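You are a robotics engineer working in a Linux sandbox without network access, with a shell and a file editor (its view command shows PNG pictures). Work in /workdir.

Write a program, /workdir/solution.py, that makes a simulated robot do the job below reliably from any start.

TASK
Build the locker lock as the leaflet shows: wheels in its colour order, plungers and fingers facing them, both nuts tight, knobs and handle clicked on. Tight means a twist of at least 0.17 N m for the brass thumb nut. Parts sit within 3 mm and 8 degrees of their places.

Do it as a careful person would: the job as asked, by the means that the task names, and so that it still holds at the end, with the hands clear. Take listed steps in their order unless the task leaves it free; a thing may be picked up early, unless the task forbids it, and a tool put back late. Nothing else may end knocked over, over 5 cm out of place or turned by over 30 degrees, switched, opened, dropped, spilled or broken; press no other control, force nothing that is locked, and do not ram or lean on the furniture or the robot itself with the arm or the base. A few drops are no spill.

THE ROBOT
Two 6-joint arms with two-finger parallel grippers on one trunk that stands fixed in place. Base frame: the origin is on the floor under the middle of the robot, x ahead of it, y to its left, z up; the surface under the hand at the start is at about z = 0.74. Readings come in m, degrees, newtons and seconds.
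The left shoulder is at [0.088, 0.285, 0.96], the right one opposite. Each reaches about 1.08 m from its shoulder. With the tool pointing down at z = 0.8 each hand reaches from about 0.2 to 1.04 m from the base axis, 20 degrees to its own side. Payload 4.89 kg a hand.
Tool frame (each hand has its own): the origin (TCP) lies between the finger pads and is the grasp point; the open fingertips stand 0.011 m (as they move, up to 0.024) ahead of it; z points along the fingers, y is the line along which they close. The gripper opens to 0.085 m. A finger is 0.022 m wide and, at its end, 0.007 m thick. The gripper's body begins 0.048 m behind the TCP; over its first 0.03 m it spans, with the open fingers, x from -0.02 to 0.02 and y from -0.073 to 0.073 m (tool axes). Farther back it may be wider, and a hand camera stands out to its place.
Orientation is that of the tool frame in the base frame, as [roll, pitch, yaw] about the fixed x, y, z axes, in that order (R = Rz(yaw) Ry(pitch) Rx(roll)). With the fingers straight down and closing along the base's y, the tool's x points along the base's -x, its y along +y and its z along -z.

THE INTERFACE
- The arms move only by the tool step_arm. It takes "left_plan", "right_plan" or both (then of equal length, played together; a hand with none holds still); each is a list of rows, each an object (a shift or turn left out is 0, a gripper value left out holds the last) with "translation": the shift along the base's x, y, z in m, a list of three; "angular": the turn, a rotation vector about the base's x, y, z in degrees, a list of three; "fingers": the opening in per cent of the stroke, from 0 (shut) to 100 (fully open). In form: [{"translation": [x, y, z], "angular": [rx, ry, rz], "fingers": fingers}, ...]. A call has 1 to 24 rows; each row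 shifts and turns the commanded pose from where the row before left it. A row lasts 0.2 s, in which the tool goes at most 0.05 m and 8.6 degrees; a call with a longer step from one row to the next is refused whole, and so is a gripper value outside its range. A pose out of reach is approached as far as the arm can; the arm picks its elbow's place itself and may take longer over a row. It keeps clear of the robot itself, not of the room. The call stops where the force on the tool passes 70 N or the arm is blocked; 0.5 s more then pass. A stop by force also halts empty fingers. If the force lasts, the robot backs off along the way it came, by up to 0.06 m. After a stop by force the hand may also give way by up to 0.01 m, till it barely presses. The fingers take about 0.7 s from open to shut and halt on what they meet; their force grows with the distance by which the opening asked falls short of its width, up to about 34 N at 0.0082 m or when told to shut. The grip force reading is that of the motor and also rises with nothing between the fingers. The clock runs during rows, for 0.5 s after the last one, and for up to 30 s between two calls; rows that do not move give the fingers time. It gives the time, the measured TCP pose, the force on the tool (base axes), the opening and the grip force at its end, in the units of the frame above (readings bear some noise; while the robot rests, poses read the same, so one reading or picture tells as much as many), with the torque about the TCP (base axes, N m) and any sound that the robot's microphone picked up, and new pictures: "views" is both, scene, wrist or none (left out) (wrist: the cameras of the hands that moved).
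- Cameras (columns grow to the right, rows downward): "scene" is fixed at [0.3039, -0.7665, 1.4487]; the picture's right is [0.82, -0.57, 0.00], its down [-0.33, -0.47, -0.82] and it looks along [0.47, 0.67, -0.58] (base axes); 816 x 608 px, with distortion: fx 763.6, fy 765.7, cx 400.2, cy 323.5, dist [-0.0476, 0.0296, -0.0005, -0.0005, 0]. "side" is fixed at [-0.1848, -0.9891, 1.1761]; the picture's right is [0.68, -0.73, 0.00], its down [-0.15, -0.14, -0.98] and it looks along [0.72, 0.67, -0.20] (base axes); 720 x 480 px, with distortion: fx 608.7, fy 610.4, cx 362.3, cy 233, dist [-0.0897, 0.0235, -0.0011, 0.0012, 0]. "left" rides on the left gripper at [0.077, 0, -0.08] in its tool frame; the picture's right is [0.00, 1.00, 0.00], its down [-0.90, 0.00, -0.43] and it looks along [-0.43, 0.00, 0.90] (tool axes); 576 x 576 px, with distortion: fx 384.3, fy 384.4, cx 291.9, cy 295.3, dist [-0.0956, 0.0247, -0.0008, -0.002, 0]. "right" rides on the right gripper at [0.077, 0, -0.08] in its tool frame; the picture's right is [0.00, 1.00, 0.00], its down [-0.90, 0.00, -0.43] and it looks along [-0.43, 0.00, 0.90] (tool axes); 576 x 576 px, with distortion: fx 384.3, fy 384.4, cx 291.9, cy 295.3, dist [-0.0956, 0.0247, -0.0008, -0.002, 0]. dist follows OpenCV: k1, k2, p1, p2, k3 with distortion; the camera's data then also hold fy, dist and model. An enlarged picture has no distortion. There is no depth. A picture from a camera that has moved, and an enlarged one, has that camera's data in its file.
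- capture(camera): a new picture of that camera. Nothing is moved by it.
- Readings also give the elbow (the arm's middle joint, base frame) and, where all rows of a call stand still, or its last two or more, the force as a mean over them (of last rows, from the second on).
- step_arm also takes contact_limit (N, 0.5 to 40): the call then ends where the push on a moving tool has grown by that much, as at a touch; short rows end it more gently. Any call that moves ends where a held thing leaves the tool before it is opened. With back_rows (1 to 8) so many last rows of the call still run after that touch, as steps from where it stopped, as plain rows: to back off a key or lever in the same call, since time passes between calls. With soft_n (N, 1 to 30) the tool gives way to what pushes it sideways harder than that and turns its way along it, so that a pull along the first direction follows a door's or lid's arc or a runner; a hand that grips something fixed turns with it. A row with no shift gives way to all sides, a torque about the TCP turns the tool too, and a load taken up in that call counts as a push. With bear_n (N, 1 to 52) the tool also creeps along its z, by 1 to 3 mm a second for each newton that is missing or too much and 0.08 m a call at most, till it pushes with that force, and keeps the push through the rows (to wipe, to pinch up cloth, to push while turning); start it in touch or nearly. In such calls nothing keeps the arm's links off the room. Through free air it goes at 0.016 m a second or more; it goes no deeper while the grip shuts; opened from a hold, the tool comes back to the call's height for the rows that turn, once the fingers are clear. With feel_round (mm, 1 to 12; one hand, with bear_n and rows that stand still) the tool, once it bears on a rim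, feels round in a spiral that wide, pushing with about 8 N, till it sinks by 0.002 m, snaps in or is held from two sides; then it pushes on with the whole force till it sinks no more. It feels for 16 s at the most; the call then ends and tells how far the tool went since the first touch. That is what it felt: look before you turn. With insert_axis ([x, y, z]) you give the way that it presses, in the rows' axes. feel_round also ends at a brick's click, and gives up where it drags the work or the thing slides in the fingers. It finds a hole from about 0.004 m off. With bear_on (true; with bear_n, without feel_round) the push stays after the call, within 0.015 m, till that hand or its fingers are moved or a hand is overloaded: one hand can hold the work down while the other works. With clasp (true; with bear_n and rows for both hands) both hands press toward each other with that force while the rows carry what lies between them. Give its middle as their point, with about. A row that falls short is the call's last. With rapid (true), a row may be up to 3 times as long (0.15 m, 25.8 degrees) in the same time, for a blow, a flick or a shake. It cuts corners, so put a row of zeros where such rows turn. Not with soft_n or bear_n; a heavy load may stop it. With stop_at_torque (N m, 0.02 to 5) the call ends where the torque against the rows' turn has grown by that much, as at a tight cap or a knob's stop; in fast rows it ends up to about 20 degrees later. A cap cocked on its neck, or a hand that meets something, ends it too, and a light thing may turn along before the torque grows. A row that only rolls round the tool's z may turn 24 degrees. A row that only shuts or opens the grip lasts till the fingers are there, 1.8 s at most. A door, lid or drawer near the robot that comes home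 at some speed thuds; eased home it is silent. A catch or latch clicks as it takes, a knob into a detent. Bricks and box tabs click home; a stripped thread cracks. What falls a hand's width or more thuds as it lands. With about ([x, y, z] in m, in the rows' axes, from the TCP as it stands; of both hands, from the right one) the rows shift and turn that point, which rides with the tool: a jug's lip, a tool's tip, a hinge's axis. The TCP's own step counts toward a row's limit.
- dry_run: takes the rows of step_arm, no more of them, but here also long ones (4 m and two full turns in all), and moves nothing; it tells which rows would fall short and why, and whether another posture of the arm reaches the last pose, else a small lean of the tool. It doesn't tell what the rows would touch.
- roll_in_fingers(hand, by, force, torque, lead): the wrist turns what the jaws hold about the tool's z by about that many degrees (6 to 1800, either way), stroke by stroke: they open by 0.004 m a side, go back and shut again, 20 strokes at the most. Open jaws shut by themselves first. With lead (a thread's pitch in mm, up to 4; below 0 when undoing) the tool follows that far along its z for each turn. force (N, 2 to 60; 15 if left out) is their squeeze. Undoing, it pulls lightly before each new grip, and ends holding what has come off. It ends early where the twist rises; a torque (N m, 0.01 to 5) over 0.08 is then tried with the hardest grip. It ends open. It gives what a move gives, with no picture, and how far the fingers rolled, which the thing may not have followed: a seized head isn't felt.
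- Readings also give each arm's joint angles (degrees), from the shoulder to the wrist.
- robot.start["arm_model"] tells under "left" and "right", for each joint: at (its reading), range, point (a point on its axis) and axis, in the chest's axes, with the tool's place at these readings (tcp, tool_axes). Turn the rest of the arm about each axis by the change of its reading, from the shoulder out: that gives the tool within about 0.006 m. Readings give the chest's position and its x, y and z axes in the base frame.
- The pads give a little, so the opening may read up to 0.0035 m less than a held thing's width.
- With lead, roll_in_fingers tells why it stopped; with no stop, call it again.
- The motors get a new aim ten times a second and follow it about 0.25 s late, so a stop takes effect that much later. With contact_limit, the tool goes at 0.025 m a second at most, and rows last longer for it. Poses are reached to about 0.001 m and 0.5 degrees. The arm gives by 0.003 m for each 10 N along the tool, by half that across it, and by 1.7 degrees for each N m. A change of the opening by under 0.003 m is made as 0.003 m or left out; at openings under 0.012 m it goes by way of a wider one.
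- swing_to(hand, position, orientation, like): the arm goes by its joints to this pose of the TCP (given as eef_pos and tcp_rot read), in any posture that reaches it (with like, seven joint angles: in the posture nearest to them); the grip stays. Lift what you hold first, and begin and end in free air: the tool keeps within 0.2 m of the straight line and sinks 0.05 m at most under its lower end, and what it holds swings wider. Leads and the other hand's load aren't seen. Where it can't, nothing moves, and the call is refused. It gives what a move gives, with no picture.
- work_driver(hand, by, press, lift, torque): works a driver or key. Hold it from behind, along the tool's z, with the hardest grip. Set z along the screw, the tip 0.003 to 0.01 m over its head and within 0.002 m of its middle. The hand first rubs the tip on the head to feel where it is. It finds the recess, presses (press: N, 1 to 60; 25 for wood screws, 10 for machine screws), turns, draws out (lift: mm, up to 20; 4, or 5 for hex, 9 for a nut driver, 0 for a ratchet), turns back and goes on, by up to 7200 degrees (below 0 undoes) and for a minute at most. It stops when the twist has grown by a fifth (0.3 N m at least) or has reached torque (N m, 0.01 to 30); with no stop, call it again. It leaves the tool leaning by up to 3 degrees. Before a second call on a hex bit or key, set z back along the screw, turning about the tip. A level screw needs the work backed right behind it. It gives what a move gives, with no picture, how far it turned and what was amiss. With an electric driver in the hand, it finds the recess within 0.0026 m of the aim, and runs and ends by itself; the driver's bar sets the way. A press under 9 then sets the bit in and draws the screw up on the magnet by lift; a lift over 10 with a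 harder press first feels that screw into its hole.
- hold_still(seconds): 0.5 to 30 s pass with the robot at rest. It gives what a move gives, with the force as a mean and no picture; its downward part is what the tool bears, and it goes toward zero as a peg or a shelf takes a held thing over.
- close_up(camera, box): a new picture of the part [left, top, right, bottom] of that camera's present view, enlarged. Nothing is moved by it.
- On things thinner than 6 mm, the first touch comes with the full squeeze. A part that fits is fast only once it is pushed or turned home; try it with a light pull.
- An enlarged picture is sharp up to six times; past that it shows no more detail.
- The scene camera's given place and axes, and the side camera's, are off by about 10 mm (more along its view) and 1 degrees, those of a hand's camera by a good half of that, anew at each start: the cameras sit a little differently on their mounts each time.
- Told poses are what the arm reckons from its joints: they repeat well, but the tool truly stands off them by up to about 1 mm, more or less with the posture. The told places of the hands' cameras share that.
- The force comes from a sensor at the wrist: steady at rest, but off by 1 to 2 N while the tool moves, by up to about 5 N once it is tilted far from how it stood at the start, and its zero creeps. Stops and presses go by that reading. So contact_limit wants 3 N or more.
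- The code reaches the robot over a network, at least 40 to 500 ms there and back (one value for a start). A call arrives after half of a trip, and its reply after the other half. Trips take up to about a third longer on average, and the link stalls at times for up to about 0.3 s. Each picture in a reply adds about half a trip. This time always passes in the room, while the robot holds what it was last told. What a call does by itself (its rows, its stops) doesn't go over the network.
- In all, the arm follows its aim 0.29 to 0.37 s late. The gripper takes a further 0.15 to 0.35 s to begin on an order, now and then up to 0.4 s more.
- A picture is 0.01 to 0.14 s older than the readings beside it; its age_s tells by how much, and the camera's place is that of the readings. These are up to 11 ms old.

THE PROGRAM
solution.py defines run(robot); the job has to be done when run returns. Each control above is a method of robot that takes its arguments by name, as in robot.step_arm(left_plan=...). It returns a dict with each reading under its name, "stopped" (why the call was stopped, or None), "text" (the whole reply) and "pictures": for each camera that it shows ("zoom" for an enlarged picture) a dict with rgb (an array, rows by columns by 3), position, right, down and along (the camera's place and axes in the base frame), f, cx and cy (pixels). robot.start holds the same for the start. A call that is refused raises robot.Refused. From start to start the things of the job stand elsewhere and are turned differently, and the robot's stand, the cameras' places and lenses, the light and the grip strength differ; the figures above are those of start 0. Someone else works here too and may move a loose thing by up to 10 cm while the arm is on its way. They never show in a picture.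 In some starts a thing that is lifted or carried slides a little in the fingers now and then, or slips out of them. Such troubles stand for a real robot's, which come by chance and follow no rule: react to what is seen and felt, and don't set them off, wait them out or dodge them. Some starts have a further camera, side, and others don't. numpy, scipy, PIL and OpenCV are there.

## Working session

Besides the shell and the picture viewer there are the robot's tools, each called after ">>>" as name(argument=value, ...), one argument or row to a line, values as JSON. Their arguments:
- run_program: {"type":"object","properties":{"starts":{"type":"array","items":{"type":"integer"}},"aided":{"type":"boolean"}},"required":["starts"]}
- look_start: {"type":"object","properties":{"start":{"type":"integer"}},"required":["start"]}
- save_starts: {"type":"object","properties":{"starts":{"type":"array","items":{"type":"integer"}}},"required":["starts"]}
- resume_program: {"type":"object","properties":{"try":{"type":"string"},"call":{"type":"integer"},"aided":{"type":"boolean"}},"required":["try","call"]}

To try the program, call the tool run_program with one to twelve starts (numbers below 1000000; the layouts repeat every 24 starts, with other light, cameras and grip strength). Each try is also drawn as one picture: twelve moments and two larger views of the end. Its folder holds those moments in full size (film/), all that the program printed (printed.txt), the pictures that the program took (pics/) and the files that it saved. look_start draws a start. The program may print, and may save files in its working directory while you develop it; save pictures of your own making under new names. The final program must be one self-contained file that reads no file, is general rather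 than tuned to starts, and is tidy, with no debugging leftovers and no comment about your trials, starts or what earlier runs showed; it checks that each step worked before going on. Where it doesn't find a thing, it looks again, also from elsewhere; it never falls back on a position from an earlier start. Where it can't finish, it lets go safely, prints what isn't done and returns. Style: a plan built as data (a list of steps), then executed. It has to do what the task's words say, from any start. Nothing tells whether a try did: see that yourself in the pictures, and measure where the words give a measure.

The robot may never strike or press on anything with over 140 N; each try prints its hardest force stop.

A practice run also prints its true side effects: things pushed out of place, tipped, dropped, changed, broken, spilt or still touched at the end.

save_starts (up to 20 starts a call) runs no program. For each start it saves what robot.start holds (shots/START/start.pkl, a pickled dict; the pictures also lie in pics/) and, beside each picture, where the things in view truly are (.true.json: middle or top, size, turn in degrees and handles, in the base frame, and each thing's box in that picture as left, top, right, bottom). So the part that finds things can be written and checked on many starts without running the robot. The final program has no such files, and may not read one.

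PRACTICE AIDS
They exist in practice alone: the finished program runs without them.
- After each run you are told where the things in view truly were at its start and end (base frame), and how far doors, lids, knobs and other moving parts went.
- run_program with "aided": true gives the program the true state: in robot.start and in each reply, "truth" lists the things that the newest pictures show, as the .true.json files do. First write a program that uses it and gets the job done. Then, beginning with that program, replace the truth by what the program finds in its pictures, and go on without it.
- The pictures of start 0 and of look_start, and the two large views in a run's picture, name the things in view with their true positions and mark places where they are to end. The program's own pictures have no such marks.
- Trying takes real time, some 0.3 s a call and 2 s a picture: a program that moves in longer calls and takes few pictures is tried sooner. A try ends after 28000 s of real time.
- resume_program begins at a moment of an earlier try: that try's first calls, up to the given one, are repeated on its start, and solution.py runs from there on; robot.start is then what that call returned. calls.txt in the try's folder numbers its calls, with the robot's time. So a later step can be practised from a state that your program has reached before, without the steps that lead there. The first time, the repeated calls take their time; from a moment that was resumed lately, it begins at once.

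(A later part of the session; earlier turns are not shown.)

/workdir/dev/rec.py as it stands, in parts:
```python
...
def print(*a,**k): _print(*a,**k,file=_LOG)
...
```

View /workdir/tmp/m1.png

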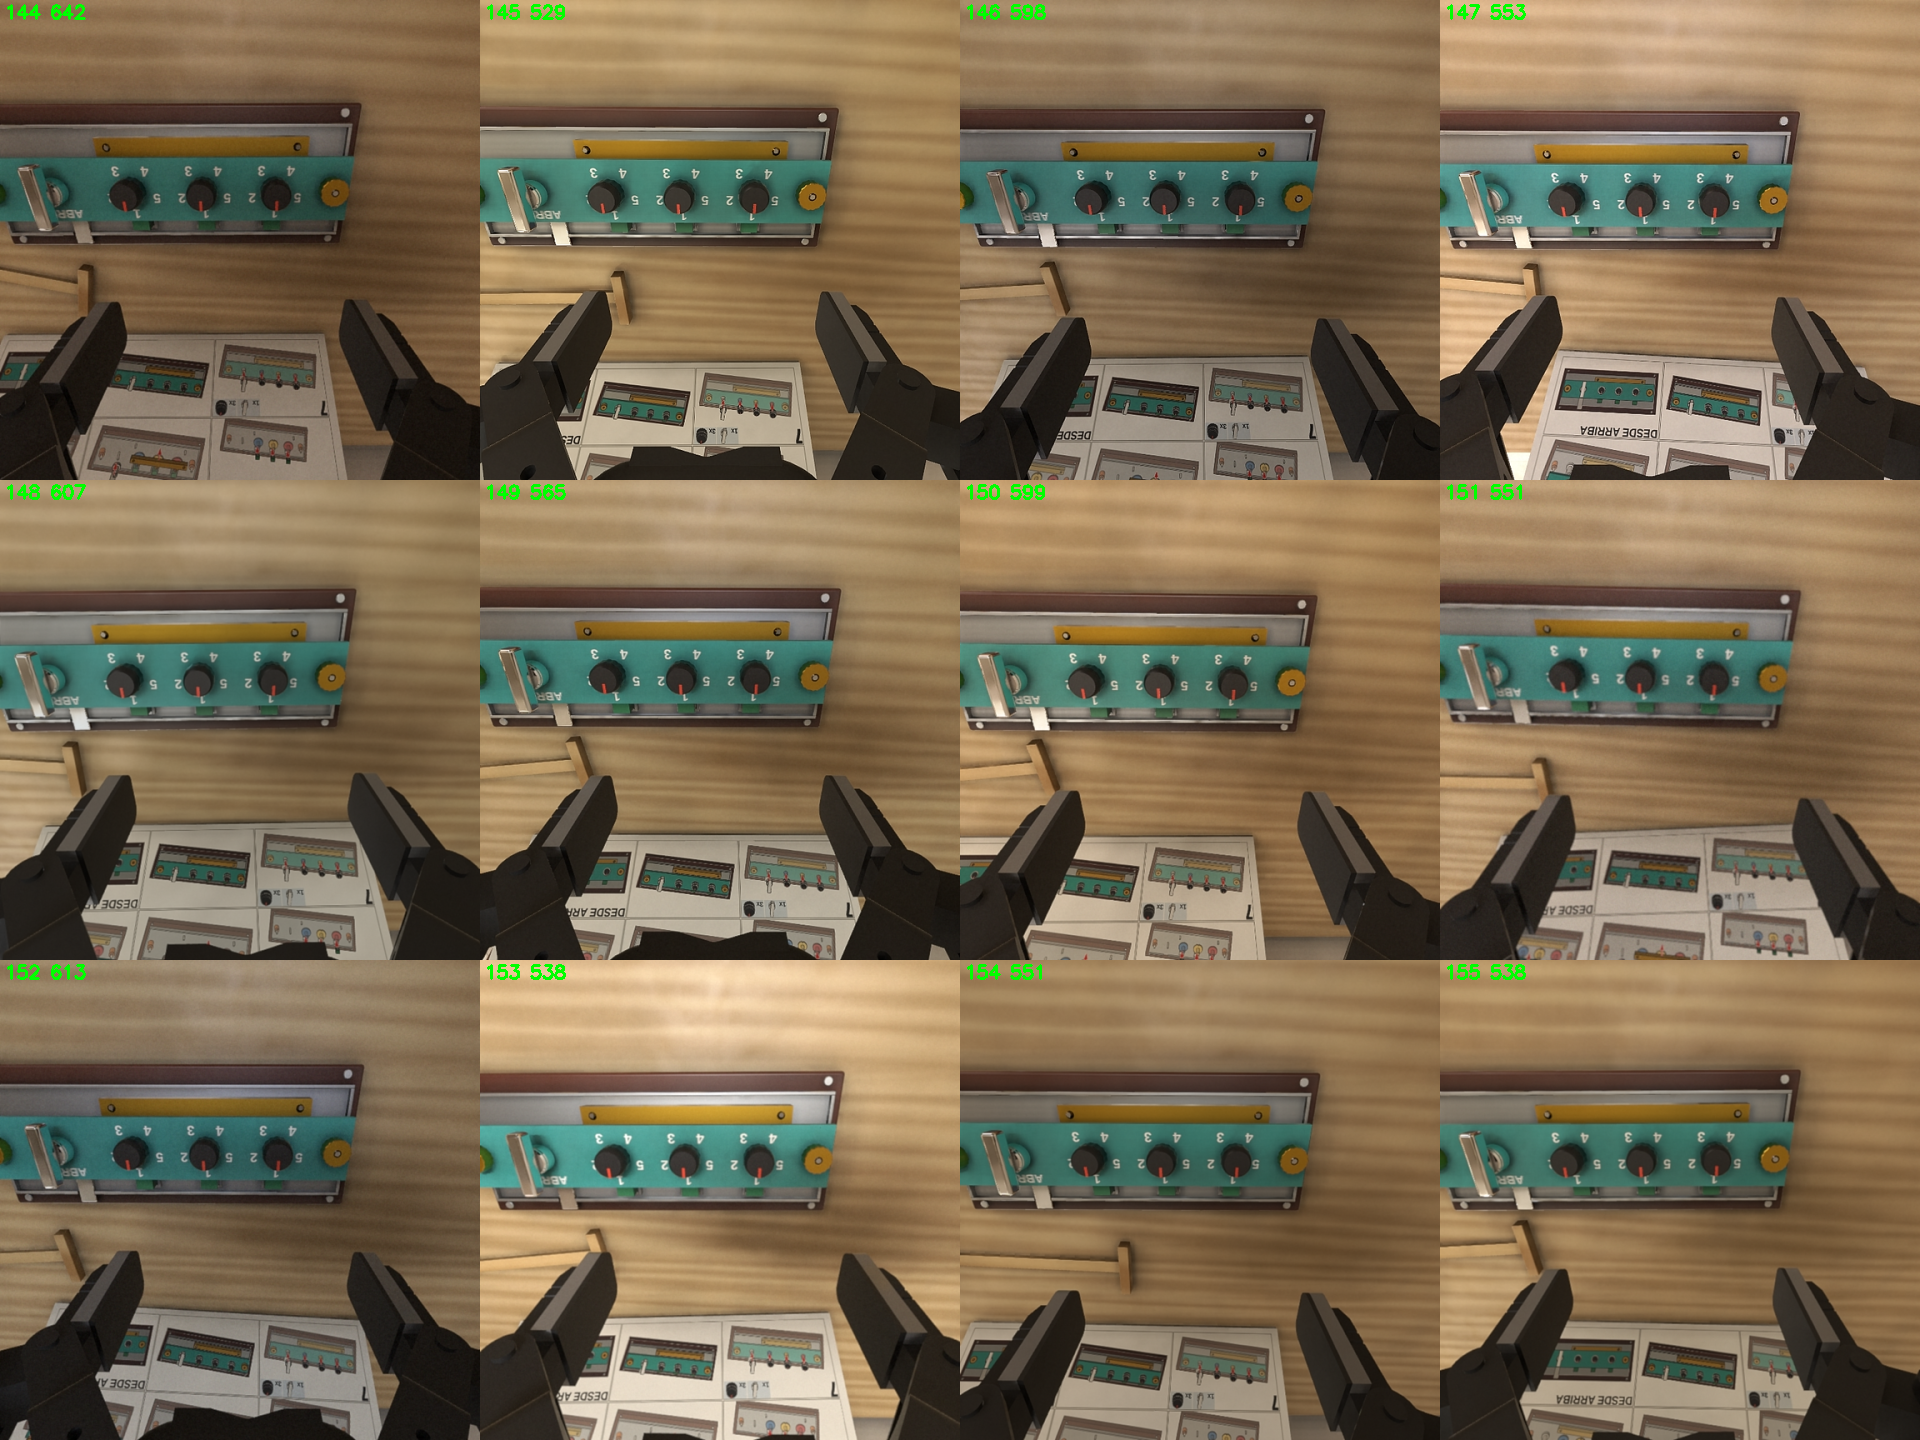

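```bash
cd /workdir; cat runs/029_start144/pics/642_zoom.json; cat > dev/seq.py <<'E'
import sys,glob,json,cv2,numpy as np
def load(d):
    fs=sorted(glob.glob(d+'/pics/*_zoom.json'),key=lambda f:int(f.split('/')[-1].split('_')[0]))
    calls=[l.split() for l in open(d+'/calls.txt')]
    cs=[int(c[0]) for c in calls if c[3]=='close_up']; assert len(cs)==len(fs)
    return calls,dict(zip(cs,fs))
def sheet(items,cols,size):
    ims=[]
    for name,f in items:
        im=cv2.resize(cv2.imread(f[:-5]+'.png'),(size,size),interpolation=cv2.INTER_AREA); cv2.putText(im,name,(3,14),0,0.45,(0,255,0),1); ims.append(im)
    while len(ims)%cols: ims.append(ims[0]*0)
    cv2.imwrite('/workdir/tmp/m1.png',np.vstack([np.hstack(ims[i:i+cols]) for i in range(0,len(ims),cols)]))
if __name__=='__main__':
    items=[]
    for d in sorted(glob.glob('/workdir/runs/%s_start*'%sys.argv[1])):
        calls,pics=load(d); rolls=[int(c[0]) for c in calls if c[3].startswith('roll')]
        for r,n in zip(rolls,rolls[1:]+[9999]):
            if n-r>8: k=[c for c in pics if c>r][1]; items.append((d[-3:]+' #%d'%k,pics[k]))
    sheet(items,8,240)
E
python3 dev/seq.py 029; grep -n "def seek" -B2 -A40 src/h_survey.py; grep -n "def examine" -A30 src/h_survey.py; grep -n "def haunts" -A22 src/h_survey.py
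```

```text
{"position": [0.7793, 0.0957, 1.0396], "right": [-0.0037, 1.0, -0.005], "down": [0.9017, 0.0056, 0.4323], "along": [0.4324, -0.0029, -0.9017], "f": 351.1, "cx": 289.8, "cy": 294.7, "age_s": 0.048}241-        yield from between(likely(self.survey()), 0, np.inf) + between(stretches, 220, np.inf)
242-
243:    def seek(self, kind):
244-        """Finds a missing part. A plain sighting counts at once, a fainter one only after rounds from other sides."""
245-        best = (0.0, None)
246-        for self.swerve, enough in ((0, 0.52), (25, 0.48), (-25, 0.44)):
247-            done = []
248-            for spot, span in self.haunts(kind):
249-                if kind in self.bench.missing() and all(np.linalg.norm(spot - other) > 15 for other in done):
250-                    best = max(best, self.examine(kind, spot, span), key=lambda item: item[0])
251-                    done.append(spot)
252-                if best[0] > 0.58:
253-                    break
254-            if kind in self.bench.missing() and best[0] > enough:
255-                self.bench.add(kind, best[1])
256-            if self.bench.loose(kind):
257-                return
258-        raise Stuck(f"a {kind.name} is nowhere to be found")
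259-
260-    def look_in_place(self, kind, place):
261-        """A part that went missing close to its place may have fallen right into it."""
262-        if kind in self.bench.last_seen and apart(pose(self.bench.last_seen[kind]), place) < 50:
263-            self.bench.add(kind, place)
264-            self.review(self.bench.parts[-1:], most_turn=4.5, least_support=0.66)
265-
266-    def review(self, parts, most_turn, least_support=0.5):
267-        """Looks at fitted parts from two sides; one that is not true to its place counts as loose or lost again."""
268-        views = {part: [] for part in parts}
269-        for arm in sorted(self.arms, key=lambda a: -apart(a.tool, a.rest)):
270-            self.hover(arm, apply(self.bench.base, (-10 - 60 * arm.side, -70, 300)))
271-            self.true_arm(arm)
272-            for part in parts:
273-                views[part].append(arm.look(around(part.kind.shape, part.at, 8)))
274-        for part, pair in views.items():
275-            kind, others = part.kind, self.bench.things(but=part)
276-            seen = refine(pair, kind.shape, part.at, (2, 2, 2, 0, 0, 3 * bool(kind.period)), COARSE[2:], others)
277-            marked = [turned_to_mark(view, kind, seen) for view in pair if kind.mark]
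278-            spins = [wrap(yaw_of(at) - yaw_of(seen)) for at in marked if at is not None]
279-            seen = seen @ flat(0, 0, 0, min(spins, key=abs, default=0))
280-            off = difference(seen, part.at)
281-            print("  review", kind.name, off, np.round(spins), [round(v.support(kind.shape, seen, others), 2) for v in pair])  #D
282-            if min(filter(None, (view.support(kind.shape, seen, others) for view in pair)), default=0) < least_support:
283-                self.bench.lose(part)
211:    def examine(self, kind, spot, span):
212-        """(evidence, pose) for a part that lies anyhow near a spot, from three sides; unless that is plain, twice."""
213-        height, found = max(210.0, 2 * kind.shape.radius), (0.0, None)
214-        for _ in range(2):
215-            reach = np.array([span, span, 10]) + kind.shape.radius * np.array([1, 1, 0.3])
216-            views = [self.stand_over(spot, aside, height).look(corners(spot - reach, spot + reach)) for aside in (-90, 0, 90)]
217-            evidence, at = locate(views, kind, spot, span, self.bench.things())
218-            middle = apply(at, kind.shape.middle)
219-            print("  examine", kind.name, spot, round(span), evidence, middle, lean_of(at), yaw_of(at))  #D
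220-            found = max((found[0] - 0.1, found[1]), (evidence, at), key=lambda item: item[0])
221-            if evidence < 0.4 or (evidence > 0.8 and np.linalg.norm((middle - spot)[:2]) < 20):
222-                break
223-            spot, span = middle, 18
224-        return found
225-
226-    def haunts(self, kind):
227-        """(spot, span) wherever a missing part may be: round where it was last seen, then anywhere on the table or the base."""
228-        near = np.r_[self.bench.last_seen.get(kind, self.bench.base[:, 3])[:2], TABLE_Z]
229-        along = np.clip(apply(inverse(self.bench.base), near)[0], -135, 135) + np.arange(-270, 271, 90)
230-        stretches = [(apply(self.bench.base, (x, 0, 36)), 58) for x in along if abs(x) < 200]
231-
232-        def between(spots, least, most):
233-            ranked = sorted(spots, key=lambda item: np.linalg.norm(item[0] - near))
234-            return [item for item in ranked if least <= np.linalg.norm(item[0] - near) < most]
235-
236-        def likely(strangers):
237-            return [(s.spot, 10 + kind.shape.radius) for s in strangers if kind in s.kinds or self.swerve]
238-
239-        strangers = [s for aside in (0, 70) for s in self.strangers(self.stand_over(near, aside, 330).look())]
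240-        yield from between(likely(strangers), 0, 220) + between(stretches, 0, 220)
241-        yield from between(likely(self.survey()), 0, np.inf) + between(stretches, 220, np.inf)
226:    def haunts(self, kind):
227-        """(spot, span) wherever a missing part may be: round where it was last seen, then anywhere on the table or the base."""
228-        near = np.r_[self.bench.last_seen.get(kind, self.bench.base[:, 3])[:2], TABLE_Z]
229-        along = np.clip(apply(inverse(self.bench.base), near)[0], -135, 135) + np.arange(-270, 271, 90)
230-        stretches = [(apply(self.bench.base, (x, 0, 36)), 58) for x in along if abs(x) < 200]
231-
232-        def between(spots, least, most):
233-            ranked = sorted(spots, key=lambda item: np.linalg.norm(item[0] - near))
234-            return [item for item in ranked if least <= np.linalg.norm(item[0] - near) < most]
235-
236-        def likely(strangers):
237-            return [(s.spot, 10 + kind.shape.radius) for s in strangers if kind in s.kinds or self.swerve]
238-
239-        strangers = [s for aside in (0, 70) for s in self.strangers(self.stand_over(near, aside, 330).look())]
240-        yield from between(likely(strangers), 0, 220) + between(stretches, 0, 220)
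241-        yield from between(likely(self.survey()), 0, np.inf) + between(stretches, 220, np.inf)
242-
243-    def seek(self, kind):
244-        """Finds a missing part. A plain sighting counts at once, a fainter one only after rounds from other sides."""
245-        best = (0.0, None)
246-        for self.swerve, enough in ((0, 0.52), (25, 0.48), (-25, 0.44)):
247-            done = []
248-            for spot, span in self.haunts(kind):
```

View /workdir/tmp/m1.png

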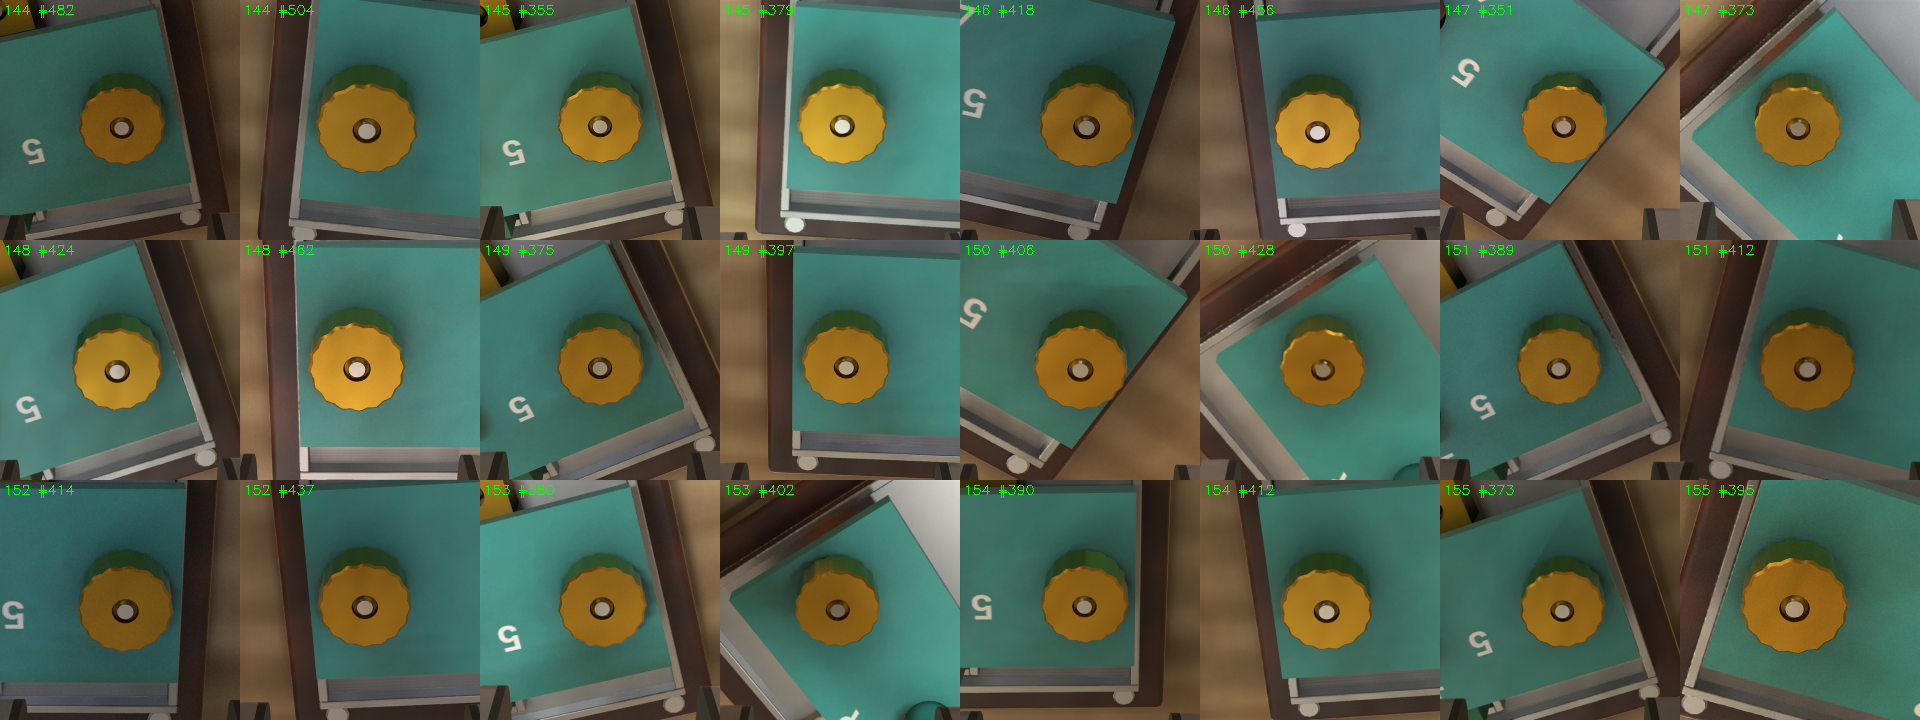

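```bash
cd /workdir/dev; cat > seq2.py <<'E'
from seq import *
items=[]
for d in sorted(glob.glob('/workdir/runs/%s_start*'%sys.argv[1])):
    calls,pics=load(d); ks=sorted(pics); wide=[json.load(open(pics[k]))['f']<420 for k in ks]
    for i in range(3,len(ks)-2):
        if ks[i]>125 and wide[i] and wide[i+1] and ks[i+1]-ks[i]<4 and not (wide[i-1] and ks[i]-ks[i-1]<3):
            print(d[-3:],ks[i-3:i+3])
            items+=[(d[-3:]+' #%d'%k,pics[k]) for k in (ks[i-2],ks[i-1],ks[i+2])]
sheet(items,9,210)
E
python3 seq2.py 029
```

```text
144 [276, 282, 285, 291, 293, 299]
144 [427, 428, 429, 432, 435, 439]
144 [429, 432, 435, 439, 440, 446]
145 [312, 313, 314, 316, 319, 322]
145 [313, 314, 316, 319, 322, 323]
145 [314, 316, 319, 322, 323, 330]
146 [190, 193, 194, 197, 199, 202]
146 [353, 354, 355, 357, 360, 363]
146 [354, 355, 357, 360, 363, 364]
146 [355, 357, 360, 363, 364, 381]
147 [261, 263, 266, 270, 271, 277]
147 [296, 297, 298, 300, 303, 307]
147 [298, 300, 303, 307, 308, 314]
147 [369, 373, 376, 384, 386, 389]
148 [244, 247, 250, 255, 257, 260]
148 [264, 266, 269, 274, 276, 279]
148 [292, 298, 301, 307, 309, 315]
148 [350, 351, 352, 355, 358, 361]
148 [351, 352, 355, 358, 361, 362]
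148 [352, 355, 358, 361, 362, 368]
148 [383, 386, 389, 394, 396, 399]
149 [280, 286, 289, 292, 295, 296]
149 [286, 289, 292, 295, 296, 302]
149 [321, 322, 323, 325, 328, 331]
149 [322, 323, 325, 328, 331, 332]
149 [323, 325, 328, 331, 332, 338]
150 [271, 278, 282, 287, 289, 292]
150 [365, 366, 367, 370, 373, 376]
150 [366, 367, 370, 373, 376, 377]
150 [367, 370, 373, 376, 377, 383]
150 [448, 451, 455, 467, 469, 472]
151 [312, 315, 318, 322, 323, 329]
151 [348, 349, 350, 352, 355, 358]
151 [349, 350, 352, 355, 358, 359]
151 [350, 352, 355, 358, 359, 366]
152 [134, 136, 139, 144, 146, 149]
152 [151, 153, 155, 160, 162, 165]
152 [299, 303, 306, 311, 313, 316]
152 [374, 375, 376, 378, 381, 384]
152 [375, 376, 378, 381, 384, 385]
152 [376, 378, 381, 384, 385, 391]
153 [339, 340, 341, 344, 347, 350]
153 [340, 341, 344, 347, 350, 351]
153 [341, 344, 347, 350, 351, 357]
154 [273, 279, 283, 292, 294, 297]
154 [283, 292, 294, 297, 299, 301]
154 [301, 303, 306, 310, 311, 317]
154 [336, 337, 338, 340, 343, 346]
154 [337, 338, 340, 343, 346, 347]
154 [338, 340, 343, 346, 347, 353]
155 [297, 300, 303, 307, 308, 314]
155 [333, 334, 335, 337, 340, 343]
155 [334, 335, 337, 340, 343, 344]
155 [335, 337, 340, 343, 344, 350]
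```

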